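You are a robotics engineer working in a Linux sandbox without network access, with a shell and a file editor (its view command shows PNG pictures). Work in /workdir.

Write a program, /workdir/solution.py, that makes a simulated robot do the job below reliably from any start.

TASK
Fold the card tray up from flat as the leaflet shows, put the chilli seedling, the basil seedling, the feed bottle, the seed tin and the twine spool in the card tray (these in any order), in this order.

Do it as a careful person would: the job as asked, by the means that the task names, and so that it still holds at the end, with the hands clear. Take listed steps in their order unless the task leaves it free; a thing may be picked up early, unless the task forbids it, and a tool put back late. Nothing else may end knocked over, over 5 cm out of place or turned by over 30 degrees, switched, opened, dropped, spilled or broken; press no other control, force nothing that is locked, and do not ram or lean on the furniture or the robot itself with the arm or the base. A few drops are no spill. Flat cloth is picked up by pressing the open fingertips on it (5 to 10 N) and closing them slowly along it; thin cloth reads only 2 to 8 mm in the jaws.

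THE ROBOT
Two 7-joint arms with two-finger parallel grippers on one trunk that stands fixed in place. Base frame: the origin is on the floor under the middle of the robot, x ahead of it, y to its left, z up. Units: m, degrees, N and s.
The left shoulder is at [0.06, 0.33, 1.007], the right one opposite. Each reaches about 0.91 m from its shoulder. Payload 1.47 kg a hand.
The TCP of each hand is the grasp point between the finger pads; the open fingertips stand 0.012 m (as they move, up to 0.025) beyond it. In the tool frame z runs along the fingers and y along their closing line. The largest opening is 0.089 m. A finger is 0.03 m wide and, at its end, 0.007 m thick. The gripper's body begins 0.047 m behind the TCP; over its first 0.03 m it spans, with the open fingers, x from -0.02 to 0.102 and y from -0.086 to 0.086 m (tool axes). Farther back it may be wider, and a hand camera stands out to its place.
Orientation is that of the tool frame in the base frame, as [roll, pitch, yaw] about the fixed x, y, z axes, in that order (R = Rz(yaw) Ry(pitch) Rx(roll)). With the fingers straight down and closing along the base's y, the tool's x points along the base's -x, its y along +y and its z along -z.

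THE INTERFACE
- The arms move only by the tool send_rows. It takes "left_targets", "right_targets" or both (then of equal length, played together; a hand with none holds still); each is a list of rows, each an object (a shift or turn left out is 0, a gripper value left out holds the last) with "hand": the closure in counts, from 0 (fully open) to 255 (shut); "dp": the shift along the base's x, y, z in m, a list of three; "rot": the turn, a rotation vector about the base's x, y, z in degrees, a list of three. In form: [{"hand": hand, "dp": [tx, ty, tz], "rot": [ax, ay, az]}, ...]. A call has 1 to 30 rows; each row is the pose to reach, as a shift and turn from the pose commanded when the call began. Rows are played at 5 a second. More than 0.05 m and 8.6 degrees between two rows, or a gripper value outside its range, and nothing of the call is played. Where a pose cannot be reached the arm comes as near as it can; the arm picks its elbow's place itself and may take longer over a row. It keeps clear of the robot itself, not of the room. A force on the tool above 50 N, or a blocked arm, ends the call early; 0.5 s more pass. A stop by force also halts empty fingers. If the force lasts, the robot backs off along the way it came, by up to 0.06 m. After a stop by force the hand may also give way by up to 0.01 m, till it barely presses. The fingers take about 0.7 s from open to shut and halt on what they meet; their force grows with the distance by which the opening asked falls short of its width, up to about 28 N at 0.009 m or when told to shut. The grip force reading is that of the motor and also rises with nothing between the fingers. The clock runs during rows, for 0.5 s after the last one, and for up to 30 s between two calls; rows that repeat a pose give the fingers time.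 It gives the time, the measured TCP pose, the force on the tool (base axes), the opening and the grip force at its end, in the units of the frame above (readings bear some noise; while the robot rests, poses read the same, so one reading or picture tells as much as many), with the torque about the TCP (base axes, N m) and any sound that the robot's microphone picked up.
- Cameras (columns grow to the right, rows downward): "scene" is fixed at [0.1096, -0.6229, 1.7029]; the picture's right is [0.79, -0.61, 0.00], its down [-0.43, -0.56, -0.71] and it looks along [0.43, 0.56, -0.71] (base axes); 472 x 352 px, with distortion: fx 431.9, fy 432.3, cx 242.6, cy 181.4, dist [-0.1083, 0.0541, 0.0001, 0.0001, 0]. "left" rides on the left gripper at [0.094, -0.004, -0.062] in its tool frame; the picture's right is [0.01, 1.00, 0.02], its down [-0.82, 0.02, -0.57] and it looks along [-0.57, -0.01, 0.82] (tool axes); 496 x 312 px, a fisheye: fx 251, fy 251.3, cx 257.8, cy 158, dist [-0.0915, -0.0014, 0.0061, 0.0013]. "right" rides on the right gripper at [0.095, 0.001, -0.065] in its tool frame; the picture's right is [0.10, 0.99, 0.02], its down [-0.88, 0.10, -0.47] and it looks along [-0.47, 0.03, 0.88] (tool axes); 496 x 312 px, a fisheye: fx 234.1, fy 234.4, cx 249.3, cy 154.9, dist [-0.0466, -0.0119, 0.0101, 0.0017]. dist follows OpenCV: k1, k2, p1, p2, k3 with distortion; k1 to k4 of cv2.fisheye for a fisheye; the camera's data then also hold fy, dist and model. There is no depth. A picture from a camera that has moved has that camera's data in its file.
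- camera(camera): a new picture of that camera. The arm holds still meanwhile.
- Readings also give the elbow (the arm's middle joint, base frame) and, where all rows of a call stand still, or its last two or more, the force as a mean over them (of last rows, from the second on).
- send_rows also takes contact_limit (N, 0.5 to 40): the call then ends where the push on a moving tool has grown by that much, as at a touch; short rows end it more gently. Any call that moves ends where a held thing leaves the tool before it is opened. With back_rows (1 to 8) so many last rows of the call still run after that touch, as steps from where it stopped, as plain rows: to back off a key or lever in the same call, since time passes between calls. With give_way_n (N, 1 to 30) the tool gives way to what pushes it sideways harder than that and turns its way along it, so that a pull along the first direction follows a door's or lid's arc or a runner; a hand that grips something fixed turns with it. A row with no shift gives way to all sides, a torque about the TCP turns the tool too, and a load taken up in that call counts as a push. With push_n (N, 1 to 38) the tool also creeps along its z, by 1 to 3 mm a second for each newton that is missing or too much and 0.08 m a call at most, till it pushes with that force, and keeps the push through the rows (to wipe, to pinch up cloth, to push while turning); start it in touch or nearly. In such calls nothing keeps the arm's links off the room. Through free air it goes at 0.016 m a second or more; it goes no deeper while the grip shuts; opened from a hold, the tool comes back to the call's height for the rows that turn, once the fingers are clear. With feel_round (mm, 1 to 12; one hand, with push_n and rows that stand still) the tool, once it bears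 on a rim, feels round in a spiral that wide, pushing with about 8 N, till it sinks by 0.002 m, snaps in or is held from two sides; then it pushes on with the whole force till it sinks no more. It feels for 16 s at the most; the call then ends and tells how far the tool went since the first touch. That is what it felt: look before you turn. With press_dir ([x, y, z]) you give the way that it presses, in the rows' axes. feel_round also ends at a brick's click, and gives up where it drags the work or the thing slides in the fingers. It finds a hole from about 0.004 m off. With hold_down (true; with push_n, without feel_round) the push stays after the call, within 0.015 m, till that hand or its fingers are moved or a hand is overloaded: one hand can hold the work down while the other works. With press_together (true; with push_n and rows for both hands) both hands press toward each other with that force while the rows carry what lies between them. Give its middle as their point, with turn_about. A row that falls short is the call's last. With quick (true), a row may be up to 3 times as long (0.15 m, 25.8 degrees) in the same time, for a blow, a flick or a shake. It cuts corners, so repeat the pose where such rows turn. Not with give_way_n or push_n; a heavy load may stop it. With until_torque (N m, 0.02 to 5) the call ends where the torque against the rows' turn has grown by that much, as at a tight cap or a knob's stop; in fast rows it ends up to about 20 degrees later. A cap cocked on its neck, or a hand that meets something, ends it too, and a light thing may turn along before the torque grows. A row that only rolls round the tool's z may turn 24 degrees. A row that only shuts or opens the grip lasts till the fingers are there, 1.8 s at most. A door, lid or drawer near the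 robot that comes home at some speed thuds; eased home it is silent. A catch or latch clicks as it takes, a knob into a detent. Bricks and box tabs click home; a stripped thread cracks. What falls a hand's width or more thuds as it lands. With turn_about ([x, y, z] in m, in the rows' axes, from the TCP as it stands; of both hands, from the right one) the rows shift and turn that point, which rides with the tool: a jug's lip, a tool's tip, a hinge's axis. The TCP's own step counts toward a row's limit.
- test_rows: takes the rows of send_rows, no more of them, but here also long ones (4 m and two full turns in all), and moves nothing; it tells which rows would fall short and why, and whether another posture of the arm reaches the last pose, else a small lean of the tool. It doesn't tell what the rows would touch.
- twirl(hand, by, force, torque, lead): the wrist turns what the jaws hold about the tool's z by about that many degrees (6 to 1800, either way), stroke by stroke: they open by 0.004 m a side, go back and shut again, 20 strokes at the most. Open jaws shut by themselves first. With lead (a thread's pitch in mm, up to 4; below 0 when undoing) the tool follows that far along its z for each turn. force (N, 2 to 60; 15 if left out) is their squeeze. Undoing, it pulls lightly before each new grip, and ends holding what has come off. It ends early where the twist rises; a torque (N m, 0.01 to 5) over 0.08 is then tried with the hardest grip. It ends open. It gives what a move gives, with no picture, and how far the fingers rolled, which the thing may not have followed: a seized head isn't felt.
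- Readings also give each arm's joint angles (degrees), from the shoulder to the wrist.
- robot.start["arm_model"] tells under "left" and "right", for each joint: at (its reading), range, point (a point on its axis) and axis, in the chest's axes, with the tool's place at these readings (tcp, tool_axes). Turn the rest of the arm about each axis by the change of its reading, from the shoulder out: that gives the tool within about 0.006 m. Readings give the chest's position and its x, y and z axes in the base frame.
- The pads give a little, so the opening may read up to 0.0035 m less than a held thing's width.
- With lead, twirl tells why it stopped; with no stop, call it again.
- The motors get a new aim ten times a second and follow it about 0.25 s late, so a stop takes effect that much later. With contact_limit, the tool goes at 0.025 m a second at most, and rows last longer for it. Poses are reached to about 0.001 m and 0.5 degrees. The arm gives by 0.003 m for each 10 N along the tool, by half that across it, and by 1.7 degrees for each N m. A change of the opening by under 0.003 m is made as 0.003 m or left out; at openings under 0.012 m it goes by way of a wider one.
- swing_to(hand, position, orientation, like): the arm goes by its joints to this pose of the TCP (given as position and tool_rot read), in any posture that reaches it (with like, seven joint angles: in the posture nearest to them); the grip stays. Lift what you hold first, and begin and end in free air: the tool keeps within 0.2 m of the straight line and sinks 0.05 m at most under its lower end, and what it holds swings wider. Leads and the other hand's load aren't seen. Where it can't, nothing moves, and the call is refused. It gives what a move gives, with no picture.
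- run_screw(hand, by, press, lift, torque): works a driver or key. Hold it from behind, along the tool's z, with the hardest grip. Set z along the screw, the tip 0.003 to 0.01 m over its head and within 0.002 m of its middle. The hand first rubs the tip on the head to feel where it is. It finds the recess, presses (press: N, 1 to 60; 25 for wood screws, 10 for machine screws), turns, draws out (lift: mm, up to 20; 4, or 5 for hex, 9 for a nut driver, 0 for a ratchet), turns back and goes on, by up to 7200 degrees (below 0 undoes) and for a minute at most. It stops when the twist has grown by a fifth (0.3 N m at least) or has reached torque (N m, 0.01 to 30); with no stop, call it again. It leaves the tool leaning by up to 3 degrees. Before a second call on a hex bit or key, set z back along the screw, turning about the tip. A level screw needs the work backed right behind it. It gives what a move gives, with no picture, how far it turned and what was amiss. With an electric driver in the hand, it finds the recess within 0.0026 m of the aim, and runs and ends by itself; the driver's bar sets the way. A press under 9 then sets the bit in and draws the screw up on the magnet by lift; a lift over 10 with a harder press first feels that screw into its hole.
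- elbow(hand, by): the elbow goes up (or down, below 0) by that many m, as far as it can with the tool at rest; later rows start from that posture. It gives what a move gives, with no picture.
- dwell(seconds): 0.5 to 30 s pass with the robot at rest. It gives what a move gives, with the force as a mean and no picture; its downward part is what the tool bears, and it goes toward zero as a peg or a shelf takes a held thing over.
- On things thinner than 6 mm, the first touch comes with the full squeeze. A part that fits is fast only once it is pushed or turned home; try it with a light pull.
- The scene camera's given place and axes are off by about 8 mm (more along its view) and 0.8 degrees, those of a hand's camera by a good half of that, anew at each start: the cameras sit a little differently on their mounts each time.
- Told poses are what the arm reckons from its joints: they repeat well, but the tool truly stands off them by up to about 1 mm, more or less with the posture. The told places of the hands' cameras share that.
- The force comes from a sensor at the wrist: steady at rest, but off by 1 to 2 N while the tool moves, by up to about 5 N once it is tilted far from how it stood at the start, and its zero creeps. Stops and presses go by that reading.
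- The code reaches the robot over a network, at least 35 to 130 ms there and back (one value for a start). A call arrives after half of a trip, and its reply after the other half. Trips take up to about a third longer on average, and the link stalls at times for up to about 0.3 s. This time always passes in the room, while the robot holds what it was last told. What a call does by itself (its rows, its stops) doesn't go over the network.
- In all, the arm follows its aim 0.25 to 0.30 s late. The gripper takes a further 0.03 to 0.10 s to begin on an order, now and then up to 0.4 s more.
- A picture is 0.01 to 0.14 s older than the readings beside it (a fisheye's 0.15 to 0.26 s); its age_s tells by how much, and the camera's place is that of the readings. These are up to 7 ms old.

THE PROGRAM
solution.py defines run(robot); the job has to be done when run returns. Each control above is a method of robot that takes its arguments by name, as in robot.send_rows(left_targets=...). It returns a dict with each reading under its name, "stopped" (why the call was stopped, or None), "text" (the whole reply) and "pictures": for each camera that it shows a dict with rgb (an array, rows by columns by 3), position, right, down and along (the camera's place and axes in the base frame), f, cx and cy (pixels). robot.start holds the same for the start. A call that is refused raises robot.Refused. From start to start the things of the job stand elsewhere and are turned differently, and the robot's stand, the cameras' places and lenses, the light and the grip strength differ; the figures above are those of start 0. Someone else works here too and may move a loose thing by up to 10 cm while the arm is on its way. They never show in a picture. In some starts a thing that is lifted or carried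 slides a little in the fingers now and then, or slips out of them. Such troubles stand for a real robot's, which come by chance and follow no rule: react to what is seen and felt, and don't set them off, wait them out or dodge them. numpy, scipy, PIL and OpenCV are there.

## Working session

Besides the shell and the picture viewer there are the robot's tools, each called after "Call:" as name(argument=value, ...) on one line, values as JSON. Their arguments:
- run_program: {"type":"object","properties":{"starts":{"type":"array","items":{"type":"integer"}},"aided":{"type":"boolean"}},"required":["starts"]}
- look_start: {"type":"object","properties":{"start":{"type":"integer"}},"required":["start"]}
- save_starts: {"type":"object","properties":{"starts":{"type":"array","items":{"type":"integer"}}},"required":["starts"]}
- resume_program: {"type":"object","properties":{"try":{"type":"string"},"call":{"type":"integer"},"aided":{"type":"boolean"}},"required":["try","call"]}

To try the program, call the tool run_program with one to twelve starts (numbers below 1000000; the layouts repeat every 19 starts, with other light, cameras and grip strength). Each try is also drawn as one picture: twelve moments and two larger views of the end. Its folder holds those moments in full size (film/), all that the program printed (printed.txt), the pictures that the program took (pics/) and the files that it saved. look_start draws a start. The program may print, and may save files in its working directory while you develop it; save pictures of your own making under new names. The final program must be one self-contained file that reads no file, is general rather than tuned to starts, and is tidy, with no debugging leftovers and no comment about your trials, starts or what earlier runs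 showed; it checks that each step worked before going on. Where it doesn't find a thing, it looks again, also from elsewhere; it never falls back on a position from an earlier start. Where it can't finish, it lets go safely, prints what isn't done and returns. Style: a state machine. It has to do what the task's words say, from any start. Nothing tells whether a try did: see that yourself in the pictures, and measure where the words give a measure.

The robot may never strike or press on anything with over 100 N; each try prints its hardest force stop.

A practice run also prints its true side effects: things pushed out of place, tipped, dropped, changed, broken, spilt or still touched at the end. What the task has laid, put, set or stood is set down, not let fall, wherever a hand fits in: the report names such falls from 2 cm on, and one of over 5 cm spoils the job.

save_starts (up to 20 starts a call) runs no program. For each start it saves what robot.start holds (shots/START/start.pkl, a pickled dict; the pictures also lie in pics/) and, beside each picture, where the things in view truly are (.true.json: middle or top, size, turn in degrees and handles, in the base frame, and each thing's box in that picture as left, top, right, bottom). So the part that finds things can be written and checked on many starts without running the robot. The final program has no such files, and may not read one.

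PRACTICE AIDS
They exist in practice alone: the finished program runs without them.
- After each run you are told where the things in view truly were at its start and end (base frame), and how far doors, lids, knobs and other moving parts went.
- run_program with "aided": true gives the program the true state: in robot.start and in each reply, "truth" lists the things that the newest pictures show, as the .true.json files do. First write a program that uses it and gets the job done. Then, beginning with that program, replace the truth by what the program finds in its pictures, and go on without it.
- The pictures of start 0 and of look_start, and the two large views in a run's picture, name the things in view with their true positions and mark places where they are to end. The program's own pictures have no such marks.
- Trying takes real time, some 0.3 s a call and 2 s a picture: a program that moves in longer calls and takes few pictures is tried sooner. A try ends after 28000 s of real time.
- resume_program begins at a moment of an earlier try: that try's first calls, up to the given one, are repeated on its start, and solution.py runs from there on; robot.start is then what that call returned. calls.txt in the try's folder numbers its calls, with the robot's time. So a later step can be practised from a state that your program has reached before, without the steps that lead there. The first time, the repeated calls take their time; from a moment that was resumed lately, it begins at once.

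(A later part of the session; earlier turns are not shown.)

Call:
run_program(starts=[0,4,13,16], aided=true)

```text
start 0: the program ran to its end; ended at 988 s after 448 calls; force stops 1, the hardest at 52 N; side effects: none; picture: runs/036_start0/film.png
truly, at the start (base frame, m): card tray middle [0.674, 0.212, 0.742], turned -115.0 degrees; chilli seedling middle [0.533, -0.104, 0.788], turned -71.0 degrees; card tray inside top [0.677, 0.211, 0.743], turned -115.0 degrees; basil seedling middle [0.546, -0.194, 0.788], turned -173.0 degrees; feed bottle middle [0.67, -0.109, 0.787], turned 93.0 degrees; seed tin middle [0.594, -0.126, 0.768], turned -28.0 degrees; twine spool middle [0.62, -0.201, 0.774], turned 152.0 degrees; card tray right front ear middle [0.532, 0.122, 0.742], turned to 0.0 degrees (shut 90.0, open 0.0); card tray front wall middle [0.59, 0.251, 0.742], turned to 0.0 degrees (shut 90.0, open 0.0); card tray right outer wall middle [0.614, 0.081, 0.742], turned to 0.0 degrees (shut 90.0, open 0.0); card tray right wall top middle [0.601, 0.053, 0.742], turned to 0.0 degrees (shut 90.0, open 0.0); card tray right inner wall middle [0.588, 0.026, 0.742], turned to 0.0 degrees (shut 90.0, open 0.0); card tray right back ear middle [0.697, 0.046, 0.742], turned to 0.0 degrees (shut 90.0, open 0.0); seed cloth middle [0.708, -0.396, 0.765], its own corners [[0.617, -0.353, 0.754], [0.682, -0.398, 0.741], [0.794, -0.435, 0.741], [0.711, -0.355, 0.779]], 14% lying open; card tray left front ear middle [0.651, 0.379, 0.742], turned to 0.0 degrees (shut 90.0, open 0.0); card tray back wall middle [0.758, 0.174, 0.742], turned to 0.0 degrees (shut 90.0, open 0.0)
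truly, at the end (base frame, m): card tray middle [0.643, 0.268, 0.742], turned -108.0 degrees; chilli seedling middle [0.533, -0.104, 0.788], turned -71.0 degrees; card tray inside top [0.646, 0.267, 0.743], turned -108.0 degrees; basil seedling middle [0.546, -0.194, 0.788], turned -173.0 degrees; feed bottle middle [0.67, -0.109, 0.787], turned 93.0 degrees; seed tin middle [0.594, -0.126, 0.768], turned -28.0 degrees; twine spool middle [0.62, -0.201, 0.774], turned 152.0 degrees; card tray right inner wall middle [0.592, 0.11, 0.796], turned to 55.9 degrees (shut 90.0, open 0.0); card tray right wall top middle [0.591, 0.107, 0.767], turned to 21.2 degrees (shut 90.0, open 0.0); card tray right front ear middle [0.575, 0.174, 0.768], turned to 93.8 degrees (shut 90.0, open 0.0); card tray right back ear middle [0.643, 0.151, 0.768], turned to 93.2 degrees (shut 90.0, open 0.0); card tray right outer wall middle [0.599, 0.134, 0.753], turned to 23.9 degrees (shut 90.0, open 0.0); card tray front wall middle [0.581, 0.288, 0.77], turned to 90.2 degrees (shut 90.0, open 0.0); card tray back wall middle [0.704, 0.248, 0.77], turned to 89.8 degrees (shut 90.0, open 0.0); card tray left front ear middle [0.643, 0.385, 0.768], turned to 93.9 degrees (shut 90.0, open 0.0); parts board middle [0.589, -0.152, 0.744], turned -93.0 degrees
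truly, parts that move: card tray right front ear turns from 90 (shut) to 0 (open) degrees: 0 at the start, -69.9 to 171.4 on the way, 93.8 at the end; card tray front wall turns from 90 (shut) to 0 (open) degrees: 0 at the start, 0 to 158.4 on the way, 90.2 at the end; card tray right outer wall turns from 90 (shut) to 0 (open) degrees: 0 at the start, 0 to 91.1 on the way, 23.9 at the end; card tray right wall top turns from 90 (shut) to 0 (open) degrees: 0 at the start, 0 to 63.1 on the way, 21.2 at the end; card tray right inner wall turns from 90 (shut) to 0 (open) degrees: 0 at the start, -2.4 to 110.5 on the way, 55.9 at the end; card tray right back ear turns from 90 (shut) to 0 (open) degrees: 0 at the start, -69.3 to 170.8 on the way, 93.2 at the end; card tray left front ear turns from 90 (shut) to 0 (open) degrees: 0 at the start, -69.9 to 172 on the way, 93.9 at the end; card tray back wall turns from 90 (shut) to 0 (open) degrees: 0 at the start, 0 to 158.2 on the way, 89.8 at the end

start 4: the program ran to its end; ended at 721 s after 324 calls; force stops 1, the hardest at 50 N; side effects: none; picture: runs/036_start4/film.png
truly, at the start (base frame, m): card tray middle [0.411, 0.266, 0.74], turned -101.0 degrees; chilli seedling middle [0.387, -0.046, 0.787], turned 64.0 degrees; card tray inside top [0.414, 0.265, 0.741], turned -101.0 degrees; basil seedling middle [0.395, -0.137, 0.787], turned -162.0 degrees; feed bottle middle [0.545, -0.084, 0.784], turned -9.0 degrees; seed tin middle [0.463, -0.075, 0.768], turned 158.0 degrees; twine spool middle [0.493, -0.156, 0.769], turned -109.0 degrees; parts board middle [0.449, -0.099, 0.742], turned -103.0 degrees; card tray back wall middle [0.496, 0.249, 0.74], turned to -0.0 degrees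 (shut 90.0, open 0.0); card tray left outer wall middle [0.437, 0.398, 0.74], turned to 0.0 degrees (shut 90.0, open 0.0); card tray left back ear middle [0.52, 0.38, 0.74], turned to 0.0 degrees (shut 90.0, open 0.0); card tray front wall middle [0.326, 0.282, 0.74], turned to -0.0 degrees (shut 90.0, open 0.0); card tray left wall top middle [0.442, 0.427, 0.74], turned to -0.0 degrees (shut 90.0, open 0.0); card tray left front ear middle [0.353, 0.412, 0.74], turned to -0.0 degrees (shut 90.0, open 0.0); card tray left inner wall middle [0.448, 0.455, 0.74], turned to -0.0 degrees (shut 90.0, open 0.0); card tray right outer wall middle [0.385, 0.133, 0.74], turned to 0.0 degrees (shut 90.0, open 0.0)
truly, at the end (base frame, m): card tray middle [0.407, 0.31, 0.74], turned -88.0 degrees; chilli seedling middle [0.387, -0.046, 0.787], turned 64.0 degrees; card tray inside top [0.41, 0.31, 0.741], turned -88.0 degrees; basil seedling middle [0.395, -0.137, 0.787], turned -162.0 degrees; feed bottle middle [0.545, -0.084, 0.784], turned -9.0 degrees; seed tin middle [0.463, -0.075, 0.768], turned 158.0 degrees; twine spool middle [0.493, -0.156, 0.769], turned -109.0 degrees; card tray left back ear middle [0.437, 0.415, 0.764], turned to 94.6 degrees (shut 90.0, open 0.0); card tray left front ear middle [0.371, 0.413, 0.763], turned to 94.1 degrees (shut 90.0, open 0.0); card tray left wall top middle [0.402, 0.474, 0.74], turned to -0.1 degrees (shut 90.0, open 0.0); card tray left inner wall middle [0.401, 0.503, 0.74], turned to 0.0 degrees (shut 90.0, open 0.0); card tray left outer wall middle [0.403, 0.445, 0.74], turned to 0.1 degrees (shut 90.0, open 0.0); parts board middle [0.449, -0.099, 0.742], turned -103.0 degrees; card tray back wall middle [0.467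, 0.312, 0.765], turned to 90.8 degrees (shut 90.0, open 0.0); card tray front wall middle [0.348, 0.309, 0.765], turned to 91.9 degrees (shut 90.0, open 0.0); seed cloth middle [0.659, -0.299, 0.762], its own corners [[0.559, -0.289, 0.752], [0.635, -0.31, 0.739], [0.753, -0.308, 0.739], [0.648, -0.26, 0.776]], 14% lying open
truly, parts that move: card tray back wall turns from 90 (shut) to 0 (open) degrees: -0 at the start, -0 to 159.3 on the way, 90.8 at the end; card tray left outer wall turns from 90 (shut) to 0 (open) degrees: 0 at the start, 0 to 0.1 on the way, 0.1 at the end; card tray left back ear turns from 90 (shut) to 0 (open) degrees: 0 at the start, -73.4 to 170 on the way, 94.6 at the end; card tray front wall turns from 90 (shut) to 0 (open) degrees: -0 at the start, -0 to 160.1 on the way, 91.9 at the end; card tray left wall top turns from 90 (shut) to 0 (open) degrees: -0 at the start, -0.1 to -0 on the way, -0.1 at the end; card tray left front ear turns from 90 (shut) to 0 (open) degrees: -0 at the start, -76.1 to 172 on the way, 94.1 at the end; card tray left inner wall turns from 90 (shut) to 0 (open) degrees: -0 at the start, -0 to 0.1 on the way, 0 at the end; card tray right outer wall turns from 90 (shut) to 0 (open) degrees: 0 at the start, 0 to 90.3 on the way, 50.8 at the end

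start 13: the program ran to its end; ended at 764 s after 327 calls; force stops 0; side effects: none; picture: runs/036_start13/film.png
truly, at the start (base frame, m): card tray middle [0.363, 0.24, 0.74], turned -112.0 degrees; chilli seedling middle [0.363, -0.068, 0.783], turned 40.0 degrees; card tray inside top [0.367, 0.238, 0.742], turned -112.0 degrees; basil seedling middle [0.4, -0.149, 0.783], turned 53.0 degrees; feed bottle middle [0.537, -0.066, 0.785], turned -114.0 degrees; seed tin middle [0.442, -0.082, 0.767], turned 41.0 degrees; twine spool middle [0.495, -0.152, 0.77], turned -29.0 degrees; parts board middle [0.448, -0.109, 0.743], turned -88.0 degrees; card tray back wall middle [0.454, 0.203, 0.74], turned to 0.0 degrees (shut 90.0, open 0.0); card tray left back ear middle [0.507, 0.335, 0.74], turned to 0.0 degrees (shut 90.0, open 0.0); card tray left outer wall middle [0.418, 0.372, 0.74], turned to 0.0 degrees (shut 90.0, open 0.0); card tray left wall top middle [0.43, 0.401, 0.74], turned to 0.0 degrees (shut 90.0, open 0.0); card tray front wall middle [0.273, 0.278, 0.74], turned to 0.0 degrees (shut 90.0, open 0.0); card tray right back ear middle [0.398, 0.072, 0.74], turned to 0.0 degrees (shut 90.0, open 0.0); card tray right outer wall middle [0.309, 0.108, 0.74], turned to 0.0 degrees (shut 90.0, open 0.0); card tray left inner wall middle [0.441, 0.429, 0.74], turned to 0.0 degrees (shut 90.0, open 0.0)
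truly, at the end (base frame, m): card tray middle [0.409, 0.292, 0.74], turned -89.0 degrees; chilli seedling middle [0.363, -0.068, 0.783], turned 40.0 degrees; card tray inside top [0.413, 0.292, 0.742], turned -89.0 degrees; basil seedling middle [0.4, -0.149, 0.783], turned 53.0 degrees; feed bottle middle [0.537, -0.066, 0.785], turned -114.0 degrees; seed tin middle [0.442, -0.082, 0.767], turned 41.0 degrees; twine spool middle [0.495, -0.152, 0.77], turned -29.0 degrees; card tray left back ear middle [0.445, 0.402, 0.766], turned to 94.1 degrees (shut 90.0, open 0.0); card tray left front ear middle [0.369, 0.4, 0.766], turned to 94.3 degrees (shut 90.0, open 0.0); card tray left wall top middle [0.406, 0.466, 0.74], turned to -0.0 degrees (shut 90.0, open 0.0); card tray left inner wall middle [0.405, 0.497, 0.74], turned to 0.0 degrees (shut 90.0, open 0.0); card tray left outer wall middle [0.406, 0.435, 0.74], turned to 0.0 degrees (shut 90.0, open 0.0); parts board middle [0.448, -0.109, 0.743], turned -88.0 degrees; card tray back wall middle [0.478, 0.293, 0.768], turned to 91.2 degrees (shut 90.0, open 0.0); card tray front wall middle [0.339, 0.291, 0.768], turned to 91.2 degrees (shut 90.0, open 0.0); seed cloth middle [0.645, -0.301, 0.763], its own corners [[0.544, -0.288, 0.753], [0.62, -0.312, 0.74], [0.738, -0.313, 0.74], [0.635, -0.262, 0.777]], 14% lying open
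truly, parts that move: card tray back wall turns from 90 (shut) to 0 (open) degrees: 0 at the start, 0 to 159.5 on the way, 91.2 at the end; card tray left back ear turns from 90 (shut) to 0 (open) degrees: 0 at the start, -73.8 to 172 on the way, 94.1 at the end; card tray left outer wall turns from 90 (shut) to 0 (open) degrees: 0 at the start, 0 to 0 on the way, 0 at the end; card tray left wall top turns from 90 (shut) to 0 (open) degrees: 0 at the start, 0 to 0 on the way, -0 at the end; card tray front wall turns from 90 (shut) to 0 (open) degrees: 0 at the start, 0 to 160.3 on the way, 91.2 at the end; card tray right back ear turns from 90 (shut) to 0 (open) degrees: 0 at the start, -73.8 to 168.7 on the way, 88.7 at the end; card tray right outer wall turns from 90 (shut) to 0 (open) degrees: 0 at the start, 0 to 90.3 on the way, 51.1 at the end; card tray left inner wall turns from 90 (shut) to 0 (open) degrees: 0 at the start, 0 to 0 on the way, 0 at the end

start 16: the program ran to its end; ended at 2009 s after 944 calls; force stops 0; side effects: order basil broken; order feed was dropped, not set down; feed bottle was let fall 5 cm into its place; picture: runs/036_start16/film.png
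truly, at the start (base frame, m): card tray middle [0.466, 0.203, 0.731], turned -103.0 degrees; chilli seedling middle [0.361, -0.097, 0.773], turned -74.0 degrees; card tray inside top [0.47, 0.202, 0.733], turned -103.0 degrees; basil seedling middle [0.378, -0.192, 0.773], turned -31.0 degrees; feed bottle middle [0.517, -0.126, 0.775], turned -171.0 degrees; seed tin middle [0.433, -0.112, 0.757], turned -39.0 degrees; twine spool middle [0.466, -0.192, 0.762], turned 137.0 degrees; card tray front wall middle [0.376, 0.224, 0.731], turned to 0.0 degrees (shut 90.0, open 0.0); card tray right outer wall middle [0.437, 0.079, 0.731], turned to 0.0 degrees (shut 90.0, open 0.0); card tray right front ear middle [0.348, 0.102, 0.731], turned to 0.0 degrees (shut 90.0, open 0.0); card tray right wall top middle [0.43, 0.048, 0.731], turned to 0.0 degrees (shut 90.0, open 0.0); card tray back wall middle [0.557, 0.181, 0.731], turned to 0.0 degrees (shut 90.0, open 0.0); card tray right back ear middle [0.526, 0.06, 0.731], turned to 0.0 degrees (shut 90.0, open 0.0); card tray right inner wall middle [0.423, 0.018, 0.731], turned to 0.0 degrees (shut 90.0, open 0.0); parts board middle [0.432, -0.151, 0.734], turned -98.0 degrees; card tray left outer wall middle [0.495, 0.327, 0.731], turned to 0.0 degrees (shut 90.0, open 0.0)
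truly, at the end (base frame, m): card tray middle [0.434, 0.087, 0.731], turned -103.0 degrees; chilli seedling middle [0.477, 0.127, 0.766], turned -52.0 degrees; card tray inside top [0.438, 0.086, 0.733], turned -103.0 degrees; basil seedling middle [0.412, 0.141, 0.765], turned -42.0 degrees; feed bottle middle [0.443, 0.105, 0.748], turned 164.0 degrees; seed tin middle [0.455, 0.035, 0.752], turned -61.0 degrees; twine spool middle [0.393, 0.048, 0.757], turned 124.0 degrees; parts board middle [0.432, -0.151, 0.734], turned -98.0 degrees; card tray right wall top middle [0.412, -0.007, 0.787], turned to 88.5 degrees (shut 90.0, open 0.0); card tray right outer wall middle [0.412, -0.01, 0.76], turned to 89.5 degrees (shut 90.0, open 0.0); card tray right inner wall middle [0.413, -0.003, 0.76], turned to 90.8 degrees (shut 90.0, open 0.0); seed cloth middle [0.603, -0.394, 0.754], its own corners [[0.508, -0.359, 0.744], [0.577, -0.399, 0.731], [0.692, -0.426, 0.731], [0.602, -0.353, 0.768]], 14% lying open; card tray left wall top middle [0.455, 0.181, 0.787], turned to 92.4 degrees (shut 90.0, open 0.0); card tray left outer wall middle [0.456, 0.184, 0.76], turned to 89.5 degrees (shut 90.0, open 0.0); card tray back wall middle [0.497, 0.072, 0.759], turned to 90.6 degrees (shut 90.0, open 0.0); card tray left inner wall middle [0.455, 0.177, 0.759], turned to 86.9 degrees (shut 90.0, open 0.0)
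truly, parts that move: card tray front wall turns from 90 (shut) to 0 (open) degrees: 0 at the start, 0 to 160.6 on the way, 90.6 at the end; card tray right outer wall turns from 90 (shut) to 0 (open) degrees: 0 at the start, 0 to 90.6 on the way, 89.5 at the end; card tray right front ear turns from 90 (shut) to 0 (open) degrees: 0 at the start, -77 to 171.3 on the way, 89.6 at the end; card tray right wall top turns from 90 (shut) to 0 (open) degrees: 0 at the start, 0 to 98.3 on the way, 88.5 at the end; card tray back wall turns from 90 (shut) to 0 (open) degrees: 0 at the start, 0 to 159.5 on the way, 90.6 at the end; card tray right back ear turns from 90 (shut) to 0 (open) degrees: 0 at the start, -73.5 to 166.7 on the way, 89.6 at the end; card tray right inner wall turns from 90 (shut) to 0 (open) degrees: 0 at the start, -2.3 to 109.2 on the way, 90.8 at the end; card tray left outer wall turns from 90 (shut) to 0 (open) degrees: 0 at the start, 0 to 90.6 on the way, 89.5 at the end
```

```bash
cd /workdir; for s in 4 13; do echo == $s; dev/lg 036_start$s 150; done
```

```text
== 4
[0] 13s find_blank() e-5.3,5.3,-0.5 s1.00
[5] 61s measure() e-0.5,-0.9,0.2 LWh [0.2185 0.1208 0.0514] [0.218, 0.12] mat [0.2394 0.1593 0.7374] 5 s1.00
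[33] 75s find_things(None,) tin0.88 tle0.70 ool0.52 ing0.51 ing0.41
[42] 100s slide((0.14,0.28),) e-0.8,-1.1,0.3 at [0.4212 0.2369] -11 s1.00
[52] 134s swivel() e-0.7,-0.2,-0.2 at [0.3973 0.2378] 3 s1.00
[67] 152s hold(-1,-1,(0.14,0.28)) e-0.3,-0.3,-0.3 s0.99
[76] 184s lift_wall(-1,) e-0.6,-0.3,-0.2 fw=39 s1.00
[94] 203s crease_wall(-1,) e-0.4,-0.2,-0.3 fw=81 rfe=-35(-42) lfe=-45 s0.95
[102] 220s hold(-1,1,(0.14,0.28)) e-1.3,0.6,-0.4 s0.99
[110] 252s lift_wall(1,) e-1.1,0.5,-0.3 bw=36 s0.98
[128] 272s crease_wall(1,) e-1.0,0.6,-0.3 bw=81 rbe=-35 lbe=-40 s0.95
[136] 292s hold(-1,0,(0.14,0.28)) e-1.8,-0.1,-0.4 s0.98
[146] 307s fold_ear(-1,1) e-2.0,0.1,-0.3 lfe=95 s0.99
[153] 322s fold_ear(1,1) e-2.1,0.6,-0.2 lbe=95 s0.94
[160] 347s hold(1,0,(0.14,0.28)) e-1.8,0.0,0.3 rfe=-40 rbe=-40 s0.93
[170] 362s fold_ear(-1,-1) e-2.9,-0.9,0.7 rfe=100 s0.93
[177] 377s fold_ear(1,-1) e-0.8,-0.9,0.0 rfe=95 rbe=90 s1.00
[184] 402s slide((0.14,0.355),) e-0.5,0.3,-0.0 at [0.4055 0.3123] 2 s0.99
[195] 423s hold(1,0,(0.14,0.355)) e-0.4,-0.4,0.1 s0.99
[204] 435s square_wall(-1,-1) e0.1,-0.6,-0.1 fw=93 rfe=100 rbe=95 s0.97
[210] 449s square_wall(1,-1) e-0.9,-0.4,0.0 bw=87(92) s0.99
[216] 480s lift_flap(-1,) e-0.5,-1.3,-0.2 rwt=16 rbe=90 s1.00
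[234] 494s raise_end(-1,) e-0.5,-0.2,-0.2 row=40(86) s0.86
  [245] right ['stopped in row 16 (left hand): the force on the tool passed its limit at 50 N (the readings are from after the stop)
[241] 512s roll_end(-1,) e-1.5,1.8,-0.2 row=90(51) rwt=88(35) riw=92(61) rfe=100(89) s0.86
[247] 523s lock_end(-1,) e-1.3,3.2,-0.2 row=40(49) rwt=60(35) riw=40(61) s0.96
[256] 548s hold(1,0,(0.14,0.355)) e-0.8,4.4,-0.1 bw=78(92) s0.98
  [272] right ['stopped in row 1 (right hand): the held thing left the tool
[267] 567s roll_end(-1,) e-0.8,4.4,-0.1 row=90(51) rwt=88(35) riw=92(61) s0.98
[273] 578s lock_end(-1,) e-0.9,-3.5,0.0 bw=87 row=50 rwt=60(35) riw=40(61) s0.92
  [286] right ['stopped in row 10 (right hand): the held thing left the tool
  [287] right ['stopped in row 4 (right hand): the held thing left the tool
[282] 617s roll_end(-1,) e-1.1,-1.3,-0.0 s0.92
[293] 644s roll_end(-1,) e-0.9,-1.6,-0.1 s0.98
  [306] right ['stopped in row 12 (right hand): the held thing left the tool
[302] 681s roll_end(-1,) e-1.0,-0.7,-0.0 s0.97
[312] 712s roll_end(-1,) e-1.0,-0.5,0.0 rfe=100 s0.99
Gave up while rolling an inner wall in.
Not done: the tray is not fully folded.
Not done: 1 x seed tin not seen standing in the tray.
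Not done: 1 x feed bottle not seen standing in the tray.
Not done: 2 x seedling not seen standing in the tray.
Not done: 1 x twine spool not seen standing in the tray.
== 13
[0] 14s find_blank() e0.5,1.1,-0.3 s1.00
[5] 63s measure() e1.0,0.5,-0.6 LWh [0.2292 0.1399 0.056 ] [0.229, 0.14] mat [0.2371 0.168  0.7387] 4 s1.00
[34] 77s find_things(None,) tin0.86 tle0.71 ool0.61 ing0.51 ing0.43
[43] 102s slide((0.14,0.28),) e1.2,-0.0,-0.5 at [0.4272 0.215 ] -22 s1.00
[52] 138s swivel() e0.7,0.0,-0.1 at [0.3927 0.222 ] -3 s1.00
[67] 151s slide((0.14,0.28),) e0.5,0.2,-0.2 at [0.4125 0.2172] -3 s1.00
[75] 185s swivel() e0.8,-0.0,-0.1 at [0.4028 0.219 ] 2 s1.00
[90] 203s hold(-1,-1,(0.14,0.28)) e0.4,1.2,-0.3 s1.00
[99] 235s lift_wall(-1,) e0.5,0.6,-0.0 fw=36 s1.00
[117] 256s crease_wall(-1,) e-0.0,-0.4,-0.1 fw=84 rfe=-35(-42) lfe=-40 s0.88
[125] 276s hold(-1,1,(0.14,0.28)) e0.5,-0.1,-0.1 s0.97
[135] 307s lift_wall(1,) e1.2,0.6,0.2 bw=42 s0.93
[153] 328s crease_wall(1,) e-0.5,-0.0,-0.1 bw=81 rbe=-35 lbe=-40 s0.90
[161] 345s hold(-1,0,(0.14,0.28)) e-0.3,-0.1,-0.1 s0.92
[170] 360s fold_ear(-1,1) e-0.5,1.8,-0.2 lfe=95 s0.98
[177] 374s fold_ear(1,1) e0.6,3.0,0.2 lbe=95 s0.97
[184] 397s hold(1,0,(0.14,0.28)) e1.6,1.5,-0.3 rfe=-40 rbe=-40 s0.98
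[194] 411s fold_ear(-1,-1) e-0.4,0.0,0.6 rfe=95 s0.75
[201] 426s fold_ear(1,-1) e1.8,-0.1,-0.1 fw=78 rbe=95 s1.00
[208] 450s slide((0.14,0.355),) e1.3,-0.1,0.2 at [0.4093 0.2929] 1 s0.77
[219] 470s hold(1,0,(0.14,0.355)) e1.2,-1.6,0.1 s0.82
[227] 483s square_wall(-1,-1) e1.9,-1.0,-0.1 fw=93 s0.96
[233] 498s square_wall(1,-1) e1.0,-0.7,0.1 bw=90 s0.99
[239] 530s lift_flap(-1,) e0.1,-0.4,-0.1 rwt=11 s0.97
[257] 545s raise_end(-1,) e0.0,0.4,0.0 row=40 rwt=16 s0.93
  [268] right ['stopped in row 17 (right hand): the held thing left the tool
[264] 564s roll_end(-1,) e0.0,0.4,0.0 row=90(51) rwt=88(36) riw=92(64) s0.93
[270] 575s lock_end(-1,) e-0.1,4.3,-0.1 row=30(41) rwt=70(36) riw=50(64) s0.94
[279] 610s roll_end(-1,) e0.2,5.6,-0.1 row=40(51) rwt=60(36) riw=40(64) s0.86
[288] 646s roll_end(-1,) e-0.0,7.0,-0.2 rwt=70(36) riw=50(64) s0.89
[297] 682s roll_end(-1,) e0.2,6.8,-0.1 s0.90
[306] 719s roll_end(-1,) e0.3,6.6,-0.1 s0.90
[315] 755s roll_end(-1,) e0.3,6.6,-0.2 s0.88
Gave up while rolling an inner wall in.
Not done: the tray is not fully folded.
Not done: 1 x seed tin not seen standing in the tray.
Not done: 1 x feed bottle not seen standing in the tray.
Not done: 2 x seedling not seen standing in the tray.
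Not done: 1 x twine spool not seen standing in the tray.
```

```bash
cd /workdir && dev/fl 036_start4 241 251; echo; dev/fl 036_start13 264 274; echo; dev/fl 033_start3 304 314; echo;  dev/fl 033_start3 361 371
```

```text
242 right t=497.1 p[0.413  0.0934 0.7927] F[0.2, 0.3, 0.4] w0.0 g23.0 | bw=92 fw=92 lbe=95 lfe=94 rbe=91 rfe=96 riw=5 row=39 rwt=16 [0.406, 0.313, 0.74] -88.0 t0 
243 right t=499.8 p[0.4095 0.1781 0.807 ] F[0.4, -0.4, 0.7] w0.0 g22.9 | bw=92 fw=92 lbe=95 lfe=94 rbe=91 rfe=96 riw=5 row=70 rwt=19 [0.406, 0.313, 0.74] -88.0 t0 
244 right t=504.8 p[0.4103 0.2133 0.7652] F[1.0, -1.2, 4.7] w0.0252 g2.5 | bw=92 fw=92 lbe=95 lfe=94 rbe=91 rfe=92 riw=88 row=89 rwt=72 [0.406, 0.313, 0.74] -88.0 t0 
245 right t=508.7 p[0.4094 0.2076 0.7539] F[0.7, 0.1, 0.9] w0.0109 g2.5 | bw=92 fw=92 lbe=95 lfe=94 rbe=90 rfe=90 riw=112 row=90 rwt=65 [0.406, 0.313, 0.74] -88.0 t0 ['stopped in row 16 (left hand): t
246 right t=509.7 p[0.4096 0.2073 0.7538] F[0.5, -1.2, 2.3] w0.0092 g18.6 | bw=92 fw=92 lbe=95 lfe=94 rbe=90 rfe=90 riw=115 row=90 rwt=65 [0.407, 0.313, 0.74] -88.0 t0 
247 right t=512.1 p[0.4084 0.2066 0.8172] F[0.2, 0.3, 0.2] w0.0296 g0.1 | bw=92 fw=92 lbe=95 lfe=94 rbe=90 rfe=89 riw=61 row=51 rwt=35 [0.407, 0.311, 0.74] -88.0 t0 
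248 right t=513.3 p[0.4077 0.2088 0.8021] F[0.4, 0.4, 1.1] w0.0 g22.4 | bw=92 fw=92 lbe=95 lfe=94 rbe=89 rfe=89 riw=70 row=51 rwt=40 [0.407, 0.311, 0.74] -88.0 t0 
249 right t=515.4 p[0.4084 0.2084 0.7918] F[0.3, 0.3, 1.6] w0.0 g22.4 | bw=92 fw=92 lbe=95 lfe=94 rbe=89 rfe=89 riw=79 row=48 rwt=44 [0.407, 0.311, 0.74] -88.0 t0 ["stopped in row 8 (right hand): touc
250 right t=516.8 p[0.4084 0.2087 0.7912] F[0.1, 0.0, 9.8] w0.0 g23.0 | bw=92 fw=92 lbe=95 lfe=94 rbe=89 rfe=89 riw=79 row=48 rwt=44 [0.407, 0.311, 0.74] -88.0 t0 
251 right t=518.2 p[0.4084 0.2088 0.7909] F[-0.5, -1.1, 21.2] w0.0 g21.7 | bw=92 fw=92 lbe=95 lfe=94 rbe=90 rfe=90 riw=80 row=49 rwt=43 [0.407, 0.311, 0.74] -88.0 t0 

265 right t=547.9 p[0.4129 0.0683 0.7938] F[0.1, 0.0, 0.1] w0.0 g22.7 | bw=92 fw=92 lbe=94 lfe=94 rbe=92 rfe=93 riw=4 row=39 rwt=15 [0.409, 0.293, 0.74] -89.0 t0 
266 right t=550.5 p[0.4118 0.1534 0.8131] F[0.7, -0.7, -0.1] w0.0 g22.5 | bw=92 fw=92 lbe=94 lfe=94 rbe=92 rfe=93 riw=4 row=73 rwt=16 [0.409, 0.293, 0.74] -89.0 t0 
267 right t=555.5 p[0.4126 0.1888 0.7698] F[2.1, -1.3, 4.2] w0.0244 g1.9 | bw=92 fw=92 lbe=94 lfe=94 rbe=92 rfe=93 riw=80 row=90 rwt=71 [0.409, 0.293, 0.74] -89.0 t0 
268 right t=559.5 p[0.4115 0.1821 0.755 ] F[0.9, -0.5, -2.6] w0.0105 g2.8 | bw=92 fw=92 lbe=94 lfe=94 rbe=90 rfe=90 riw=115 row=90 rwt=63 [0.409, 0.293, 0.74] -89.0 t0 ['stopped in row 17 (right hand)
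269 right t=561.5 p[0.4115 0.1816 0.7551] F[-0.8, -3.2, 2.0] w0.0092 g27.7 | bw=92 fw=92 lbe=94 lfe=94 rbe=90 rfe=90 riw=117 row=90 rwt=63 [0.409, 0.293, 0.74] -89.0 t0 
270 right t=563.9 p[0.4107 0.1817 0.8247] F[0.3, -0.2, 0.0] w0.0296 g0.1 | bw=91 fw=91 lbe=94 lfe=94 rbe=90 rfe=89 riw=64 row=51 rwt=36 [0.409, 0.293, 0.74] -89.0 t0 
271 right t=565.0 p[0.4109 0.1843 0.809 ] F[0.3, -0.2, 0.5] w0.0 g23.2 | bw=91 fw=91 lbe=94 lfe=94 rbe=89 rfe=89 riw=72 row=45 rwt=39 [0.409, 0.293, 0.74] -89.0 t0 
272 right t=567.2 p[0.4102 0.1836 0.7979] F[0.9, 0.0, 0.8] w0.0 g23.2 | bw=91 fw=91 lbe=94 lfe=94 rbe=89 rfe=89 riw=82 row=40 rwt=43 [0.409, 0.293, 0.74] -89.0 t0 ["stopped in row 8 (right hand): touc
273 right t=568.6 p[0.4103 0.1841 0.7974] F[0.0, -0.3, 11.3] w0.0 g22.3 | bw=91 fw=91 lbe=94 lfe=94 rbe=89 rfe=89 riw=82 row=40 rwt=43 [0.409, 0.293, 0.74] -89.0 t0 
274 right t=569.8 p[0.4103 0.1842 0.7973] F[-1.1, -2.6, 21.7] w0.0 g22.4 | bw=91 fw=91 lbe=94 lfe=94 rbe=90 rfe=90 riw=82 row=40 rwt=43 [0.409, 0.293, 0.74] -89.0 t0 

305 right t=676.0 p[0.4144 0.0784 0.8018] F[-0.6, 0.1, 0.1] w0.0 g21.7 | bw=92 fw=92 lbe=94 lfe=94 rbe=94 rfe=96 riw=3 row=39 rwt=15 [0.439, 0.3, 0.748] -97.0 t0 
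306 right t=678.6 p[0.4233 0.1635 0.8179] F[-0.7, -0.6, -0.2] w0.0 g21.5 | bw=92 fw=92 lbe=94 lfe=94 rbe=94 rfe=96 riw=4 row=71 rwt=17 [0.439, 0.3, 0.748] -97.0 t0 
307 right t=683.6 p[0.4278 0.199  0.774 ] F[-0.2, -0.5, 2.8] w0.0239 g1.9 | bw=91 fw=91 lbe=94 lfe=94 rbe=94 rfe=94 riw=52 row=90 rwt=98 [0.439, 0.3, 0.748] -97.0 t0 
308 right t=688.1 p[0.4265 0.1915 0.763 ] F[0.1, 1.4, 0.7] w0.0106 g1.0 | bw=91 fw=91 lbe=94 lfe=94 rbe=90 rfe=90 riw=101 row=90 rwt=79 [0.439, 0.3, 0.748] -97.0 t0 ['stopped in row 16 (right hand): t
309 right t=689.1 p[0.4265 0.1919 0.7629] F[0.4, 0.9, 1.7] w0.0095 g27.8 | bw=91 fw=91 lbe=94 lfe=94 rbe=90 rfe=90 riw=100 row=90 rwt=80 [0.439, 0.3, 0.748] -97.0 t0 
310 right t=691.5 p[0.4257 0.1915 0.8287] F[-0.4, 0.2, -0.1] w0.0304 g0.1 | bw=91 fw=91 lbe=94 lfe=94 rbe=90 rfe=90 riw=99 row=90 rwt=80 [0.439, 0.3, 0.748] -97.0 t0 
311 right t=692.7 p[0.4267 0.1933 0.8132] F[-0.5, 0.0, 0.2] w0.0 g20.5 | bw=91 fw=91 lbe=94 lfe=94 rbe=90 rfe=90 riw=99 row=90 rwt=80 [0.439, 0.3, 0.748] -97.0 t0 
312 right t=694.9 p[0.426  0.1933 0.8031] F[-0.4, 0.0, 0.1] w0.0 g20.4 | bw=91 fw=91 lbe=94 lfe=94 rbe=90 rfe=90 riw=98 row=90 rwt=81 [0.439, 0.3, 0.748] -97.0 t0 ['heard: click, click', "stopped in r
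313 right t=696.3 p[0.4261 0.1936 0.8026] F[0.2, 1.2, 10.1] w0.0 g22.3 | bw=91 fw=91 lbe=94 lfe=94 rbe=90 rfe=90 riw=98 row=90 rwt=81 [0.439, 0.3, 0.748] -97.0 t0 
314 right t=697.7 p[0.4265 0.1948 0.8015] F[0.4, 0.6, 18.5] w0.0 g22.3 | bw=91 fw=91 lbe=94 lfe=94 rbe=90 rfe=90 riw=92 row=90 rwt=87 [0.439, 0.3, 0.748] -97.0 t0 

362 left t=801.3 p[0.4639 0.443  0.8008] F[0.6, 0.1, 0.4] w0.0 g20.8 | bw=91 fw=91 lbe=94 lfe=94 low=86 lwt=17 rbe=90 rfe=90 riw=92 row=90 rwt=87 [0.439, 0.224, 0.748] -96.0 t0 
363 left t=803.9 p[0.4549 0.359  0.8165] F[0.8, 1.0, -1.1] w0.0 g20.7 | bw=91 fw=91 lbe=94 lfe=94 liw=2 low=72 lwt=20 rbe=90 rfe=90 riw=92 row=90 rwt=87 [0.439, 0.224, 0.748] -96.0 t0 
364 left t=809.5 p[0.452  0.3241 0.772 ] F[1.5, 2.4, 3.9] w0.0232 g4.5 | bw=91 fw=91 lbe=94 lfe=94 liw=54 low=91 lwt=99 rbe=90 rfe=90 riw=92 row=90 rwt=87 [0.439, 0.224, 0.748] -96.0 t0 
365 left t=813.5 p[0.4514 0.3296 0.7592] F[0.2, -2.9, -4.4] w0.0137 g9.7 | bw=91 fw=91 lbe=90 lfe=90 liw=104 low=90 lwt=70 rbe=90 rfe=90 riw=92 row=90 rwt=87 [0.439, 0.224, 0.748] -96.0 t0 
366 left t=814.5 p[0.4515 0.3317 0.7599] F[-1.0, 2.0, -3.6] w0.0091 g27.3 | bw=91 fw=91 lbe=90 lfe=90 liw=110 low=90 lwt=70 rbe=90 rfe=90 riw=92 row=90 rwt=87 [0.439, 0.224, 0.748] -96.0 t0 
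367 left t=817.7 p[0.4512 0.3304 0.8291] F[0.1, 0.0, -0.3] w0.0304 g0.0 | bw=91 fw=91 lbe=90 lfe=90 liw=102 low=90 lwt=77 rbe=90 rfe=90 riw=92 row=90 rwt=87 [0.439, 0.224, 0.748] -96.0 t0 
368 left t=818.9 p[0.4511 0.3288 0.8123] F[0.2, -0.1, -0.3] w0.0 g20.7 | bw=91 fw=91 lbe=90 lfe=90 liw=101 low=90 lwt=78 rbe=90 rfe=90 riw=92 row=90 rwt=87 [0.439, 0.224, 0.748] -96.0 t0 
369 left t=821.0 p[0.4516 0.3287 0.8026] F[0.2, -0.2, 0.3] w0.0 g21.0 | bw=91 fw=91 lbe=90 lfe=90 liw=98 low=90 lwt=81 rbe=90 rfe=90 riw=92 row=90 rwt=87 [0.439, 0.224, 0.748] -96.0 t0 ['heard: click,
370 left t=822.2 p[0.4519 0.3285 0.8022] F[0.9, -0.3, 9.3] w0.0 g20.7 | bw=91 fw=91 lbe=90 lfe=90 liw=98 low=90 lwt=81 rbe=90 rfe=90 riw=92 row=90 rwt=87 [0.439, 0.224, 0.748] -96.0 t0 
371 left t=823.4 p[0.4519 0.3279 0.8013] F[0.1, -0.4, 18.0] w0.0 g21.6 | bw=91 fw=91 lbe=90 lfe=90 liw=90 low=90 lwt=90 rbe=90 rfe=90 riw=92 row=90 rwt=87 [0.439, 0.224, 0.748] -96.0 t0 
```

```bash
cd /workdir && for s in 0 16; do echo == $s; dev/lg 036_start$s 130 | grep -v "Not done"; done
```

```text
== 0
[0] 10s find_blank() e-2.9,0.6,0.6 s1.00
[5] 61s measure() e-0.0,-0.2,0.1 LWh [0.2323 0.1292 0.0551] [0.232, 0.129] mat [0.4647 0.1764 0.7401] -14 s1.00
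[33] 76s find_things(None,) tin0.83 tle0.74 ool0.64 ing0.54 ing0.49
[42] 103s slide((0.14,0.28),) e0.3,-0.5,-0.0 at [0.6273 0.1915] -25 s1.00
[52] 140s swivel() e-0.3,0.0,-0.6 at [0.6127 0.197 ] -17 s1.00
  [73] right ['stopped in row 4 (right hand): the arm was blocked
[67] 158s hold(-1,-1,(0.14,0.28)) e0.7,-1.0,-0.6 s1.00
While holding the tray down: the right hand could not hold the tray down
[74] 181s find_tray() e-0.5,-0.8,-0.5 s1.00
[82] 198s hold(-1,-1,(0.14,0.28)) e-0.2,0.4,-0.6 s1.00
[90] 231s lift_wall(-1,) e-0.5,0.5,-0.2 fw=36 s1.00
[108] 251s crease_wall(-1,) e-0.1,0.8,0.3 fw=81 rfe=-35 lfe=-40 s0.95
[116] 274s hold(-1,1,(0.14,0.28)) e0.1,0.0,0.3 s0.99
[127] 307s lift_wall(1,) e-0.0,-0.1,-0.6 bw=33 s0.98
[145] 328s crease_wall(1,) e-1.3,-0.0,-0.8 bw=81 rbe=-35 lbe=-35 s0.96
[153] 349s hold(-1,0,(0.14,0.28)) e-1.7,0.4,-0.9 s0.99
[163] 364s fold_ear(-1,1) e-1.2,1.2,-0.9 lfe=95 s0.99
[170] 381s fold_ear(1,1) e-0.5,2.2,-0.8 lfe=100(95) lbe=95 s0.96
[177] 406s hold(1,0,(0.14,0.28)) e-1.4,0.6,-0.1 rfe=-40 s0.96
[187] 422s fold_ear(-1,-1) e-0.9,0.4,-0.3 rfe=95 s0.97
[194] 437s fold_ear(1,-1) e-0.4,-1.6,-0.5 rbe=95 s1.00
[201] 463s slide((0.14,0.355),) e0.1,-0.8,-0.0 at [0.6371 0.2632] -17 lfe=95 s1.00
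[213] 485s hold(1,0,(0.14,0.355)) e-0.1,-1.1,-0.1 s0.99
[222] 497s square_wall(-1,-1) e0.3,-1.2,-0.1 fw=93 s1.00
[228] 503s square_wall(1,-1) e0.3,-1.2,-0.1 s1.00
While setting a long wall upright: row 1 steps farther than a row can; nothing moved
[234] 528s find_tray() e-0.1,-1.1,-0.0 s1.00
[242] 548s hold(1,0,(0.14,0.355)) e-1.5,-1.2,0.1 s0.92
[250] 558s square_wall(1,-1) e-1.1,-0.7,-0.0 s0.90
[257] 592s lift_flap(-1,) e-0.2,-0.8,-0.2 rwt=11 s0.97
[275] 607s raise_end(-1,) e0.1,0.2,-0.1 row=40(83) rwt=16 s0.87
[282] 626s roll_end(-1,) e-3.7,-2.3,-0.2 row=50(66) rwt=60(34) riw=40(60) s0.87
  [292] right ['stopped in row 6 (right hand): the force on the tool passed its limit at 52 N (the readings are from after the sto
[291] 644s roll_end(-1,) e-9.7,-32.3,0.8 row=90(26) rwt=88(26) riw=92(66) s0.87
[297] 649s lock_end(-1,) e-9.7,-32.3,0.8 riw=92(56) s0.87
While pressing the tabs home: the right hand felt nothing under it
[302] 674s find_tray() e-4.0,-0.1,0.0 row=20 rwt=50(21) riw=30(56) lfe=105(94) s0.71
[313] 699s slide((0.14,0.355),) e-2.2,-0.3,-0.4 at [0.6388 0.2677] -18 lfe=95 lbe=90 s0.90
[326] 720s hold(1,0,(0.14,0.355)) e-1.7,-0.4,0.3 s0.96
[334] 748s roll_end(-1,) e-1.7,-0.4,0.3 row=90(24) rwt=88(33) riw=92(56) s0.96
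[340] 752s lock_end(-1,) e-1.7,-0.4,0.3 rwt=88(21) s0.96
While pressing the tabs home: the right hand felt nothing under it
[345] 774s find_tray() e-0.5,-1.0,-0.1 row=20 rwt=50(21) riw=30(56) lbe=95 s0.90
[353] 793s hold(1,0,(0.14,0.355)) e-0.7,-1.2,-0.2 bw=87 s0.89
[362] 820s roll_end(-1,) e-0.7,-1.2,-0.2 row=90(24) rwt=88(36) riw=92(56) s0.89
[368] 824s lock_end(-1,) e-0.7,-1.2,-0.2 rwt=88(21) s0.89
While pressing the tabs home: the right hand felt nothing under it
[373] 845s find_tray() e-0.7,-1.0,-0.1 row=20 rwt=50(21) riw=30(56) s0.92
[381] 866s hold(1,0,(0.14,0.355)) e-0.6,0.2,0.0 s0.96
[390] 891s roll_end(-1,) e-0.4,-0.8,-0.0 fw=87 s0.91
[399] 912s roll_end(-1,) e-0.4,-0.8,-0.0 row=90(27) rwt=88(32) riw=92(84) s0.91
[405] 926s lock_end(-1,) e-17.4,-52.3,-0.3 fw=93 rwt=6(21) riw=0(56) s0.74
[417] 935s slide((0.14,0.355),) e-17.4,-52.3,-0.3 at [0.6246 0.2157] -18 s0.74
While sliding the tray into reach: the left hand felt nothing under it
[424] 960s find_tray() e0.8,-1.0,-0.1 row=20 rwt=50(21) riw=30(56) s0.96
[435] 980s hold(1,0,(0.14,0.355)) e-0.2,-0.1,-0.1 s0.86
Gave up while rolling an inner wall in.
== 16
[0] 13s find_blank() e-1.1,5.0,-0.8 s1.00
[5] 62s measure() e0.4,-0.2,-0.3 LWh [0.1989 0.1299 0.0557] [0.199, 0.13] mat [0.3106 0.1548 0.7293] -9 s1.00
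[33] 76s find_things(None,) tin0.77 tle0.73 ool0.53 ing0.52 ing0.44
[42] 101s slide((0.14,0.28),) e-0.5,0.4,-0.2 at [0.4585 0.1734] -13 s1.00
[51] 121s hold(-1,-1,(0.14,0.28)) e0.1,0.4,-0.2 s1.00
[60] 153s lift_wall(-1,) e0.9,-0.0,-0.3 fw=30(37) s0.99
[78] 174s crease_wall(-1,) e0.6,0.7,0.5 fw=81 rfe=-35(-42) lfe=-45 s0.87
[86] 195s hold(-1,1,(0.14,0.28)) e-0.4,1.0,0.4 s1.00
[97] 228s lift_wall(1,) e0.1,0.9,-0.4 bw=39 s0.98
[115] 249s crease_wall(1,) e-0.0,0.9,-0.6 bw=81 rbe=-35 lbe=-40 s0.96
[123] 266s hold(-1,0,(0.14,0.28)) e-0.9,1.1,-0.6 s0.99
[132] 280s fold_ear(-1,1) e-1.2,1.3,-0.5 lfe=95 s1.00
[139] 295s fold_ear(1,1) e-1.0,1.9,-0.5 lbe=95 s0.94
[146] 318s hold(1,0,(0.14,0.28)) e-1.3,0.5,0.3 rfe=-45 rbe=-40 s0.99
[156] 332s fold_ear(-1,-1) e-3.5,1.1,1.1 fw=81(76) rfe=95 s0.86
[163] 347s fold_ear(1,-1) e-0.9,0.7,0.2 bw=75 rbe=90 s0.99
[170] 371s slide((0.14,0.355),) e-0.2,0.0,-0.3 at [0.4718 0.246 ] -13 s0.92
[181] 390s hold(1,0,(0.14,0.355)) e-0.9,-0.3,0.1 s0.99
[189] 403s square_wall(-1,-1) e-1.1,-0.0,0.2 fw=93 s0.96
[195] 417s square_wall(1,-1) e-0.1,-0.4,-0.2 bw=90 rbe=95 s1.00
[201] 448s lift_flap(-1,) e0.2,-0.5,-0.2 rwt=16 s0.99
[219] 463s raise_end(-1,) e0.2,0.4,-0.4 row=40(86) s0.89
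[226] 482s roll_end(-1,) e0.2,0.4,-0.4 row=90 rwt=88(77) riw=92(102) s0.89
  [234] right ['heard: click, click', "stopped in row 8 (right hand): the force on the tool changed by as much as was asked
[232] 493s lock_end(-1,) e0.2,0.3,-0.4 rwt=88 riw=92 s0.93
[241] 518s slide((0.14,0.28),) e0.1,-0.3,-0.4 at [0.4601 0.1717] -13 s0.97
[252] 542s hold(-1,0,(0.14,0.28)) e-1.6,1.9,-0.9 s0.94
[261] 576s lift_flap(1,) e0.6,0.4,-0.2 lwt=16 s0.99
[279] 592s raise_end(1,) e-0.2,-2.0,-0.3 low=40(0) s0.81
[286] 611s roll_end(1,) e0.8,-2.0,-0.3 low=90 lwt=88(79) liw=92(101) s0.81
  [294] left ['heard: click, click', "stopped in row 8 (left hand): the force on the tool changed by as much as was asked
[292] 622s lock_end(1,) e1.1,0.6,0.0 lwt=88 liw=92(87) s0.97
[301] 648s slide((0.1,0.195),) e0.8,-0.4,0.3 at [0.4348 0.0886] -13 s0.97
[312] 663s find_things(0,) tin0.79 tle0.72 ool0.57 ing0.49 ing0.45
[322] 685s pick(0,) seed tin w0.0361 15.2N
[333] 697s put(0,) 
[338] 729s find_things(1,) tin0.83 tle0.73 ool0.57 ing0.52 ing0.47
[356] 752s pick(1,) twine spool w0.0347 16.7N
[367] 764s put(1,) 
[372] 797s find_things(2,) tin0.80 tle0.73 ool0.62 ing0.48 ing0.47
  [399] right ['stopped in row 2 (right hand): the held thing left the tool
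[390] 821s pick(2,) seedling w0.0313 1.2N
[401] 834s put(2,) 
[406] 888s find_things(3,) tin0.80 tle0.71 ool0.63 ing0.53 ing0.32
[433] 912s pick(3,) seedling w0.0283 3.3N
[445] 926s put(3,) 
[450] 1019s find_things(4,) tle0.84 tin0.81 ool0.62 ing0.27
[495] 1040s pick(3,) feed bottle w0.0308 8.1N
[506] 1052s put(3,) 
[512] 1145s find_things(4,) tin0.82 ool0.61 tle0.33/e31
[557] 1168s pick(2,) feed bottle w0.0237 5.4N
[570] 1180s put(2,) 
[576] 1272s find_things(3,) tin0.83 ool0.65 ing0.26
While finding the things: not all five things are to be seen
[622] 1377s find_things(3,) tin0.85 ool0.64 ing0.29
While finding the things: not all five things are to be seen
[668] 1483s find_things(3,) tin0.83 ool0.63
While finding the things: not all five things are to be seen
[714] 1588s find_things(2,) tin0.85 ool0.62
While finding the things: not all five things are to be seen
[760] 1692s find_things(2,) tin0.83 ool0.64 ing0.27
While finding the things: not all five things are to be seen
[806] 1794s find_things(3,) tin0.84 ool0.63 ing0.29
While finding the things: not all five things are to be seen
[852] 1896s find_things(3,) tin0.83 ool0.63
While finding the things: not all five things are to be seen
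[898] 1999s find_things(2,) tin0.85 ool0.62 ing0.27
While finding the things: not all five things are to be seen
Gave up while finding the things.
```

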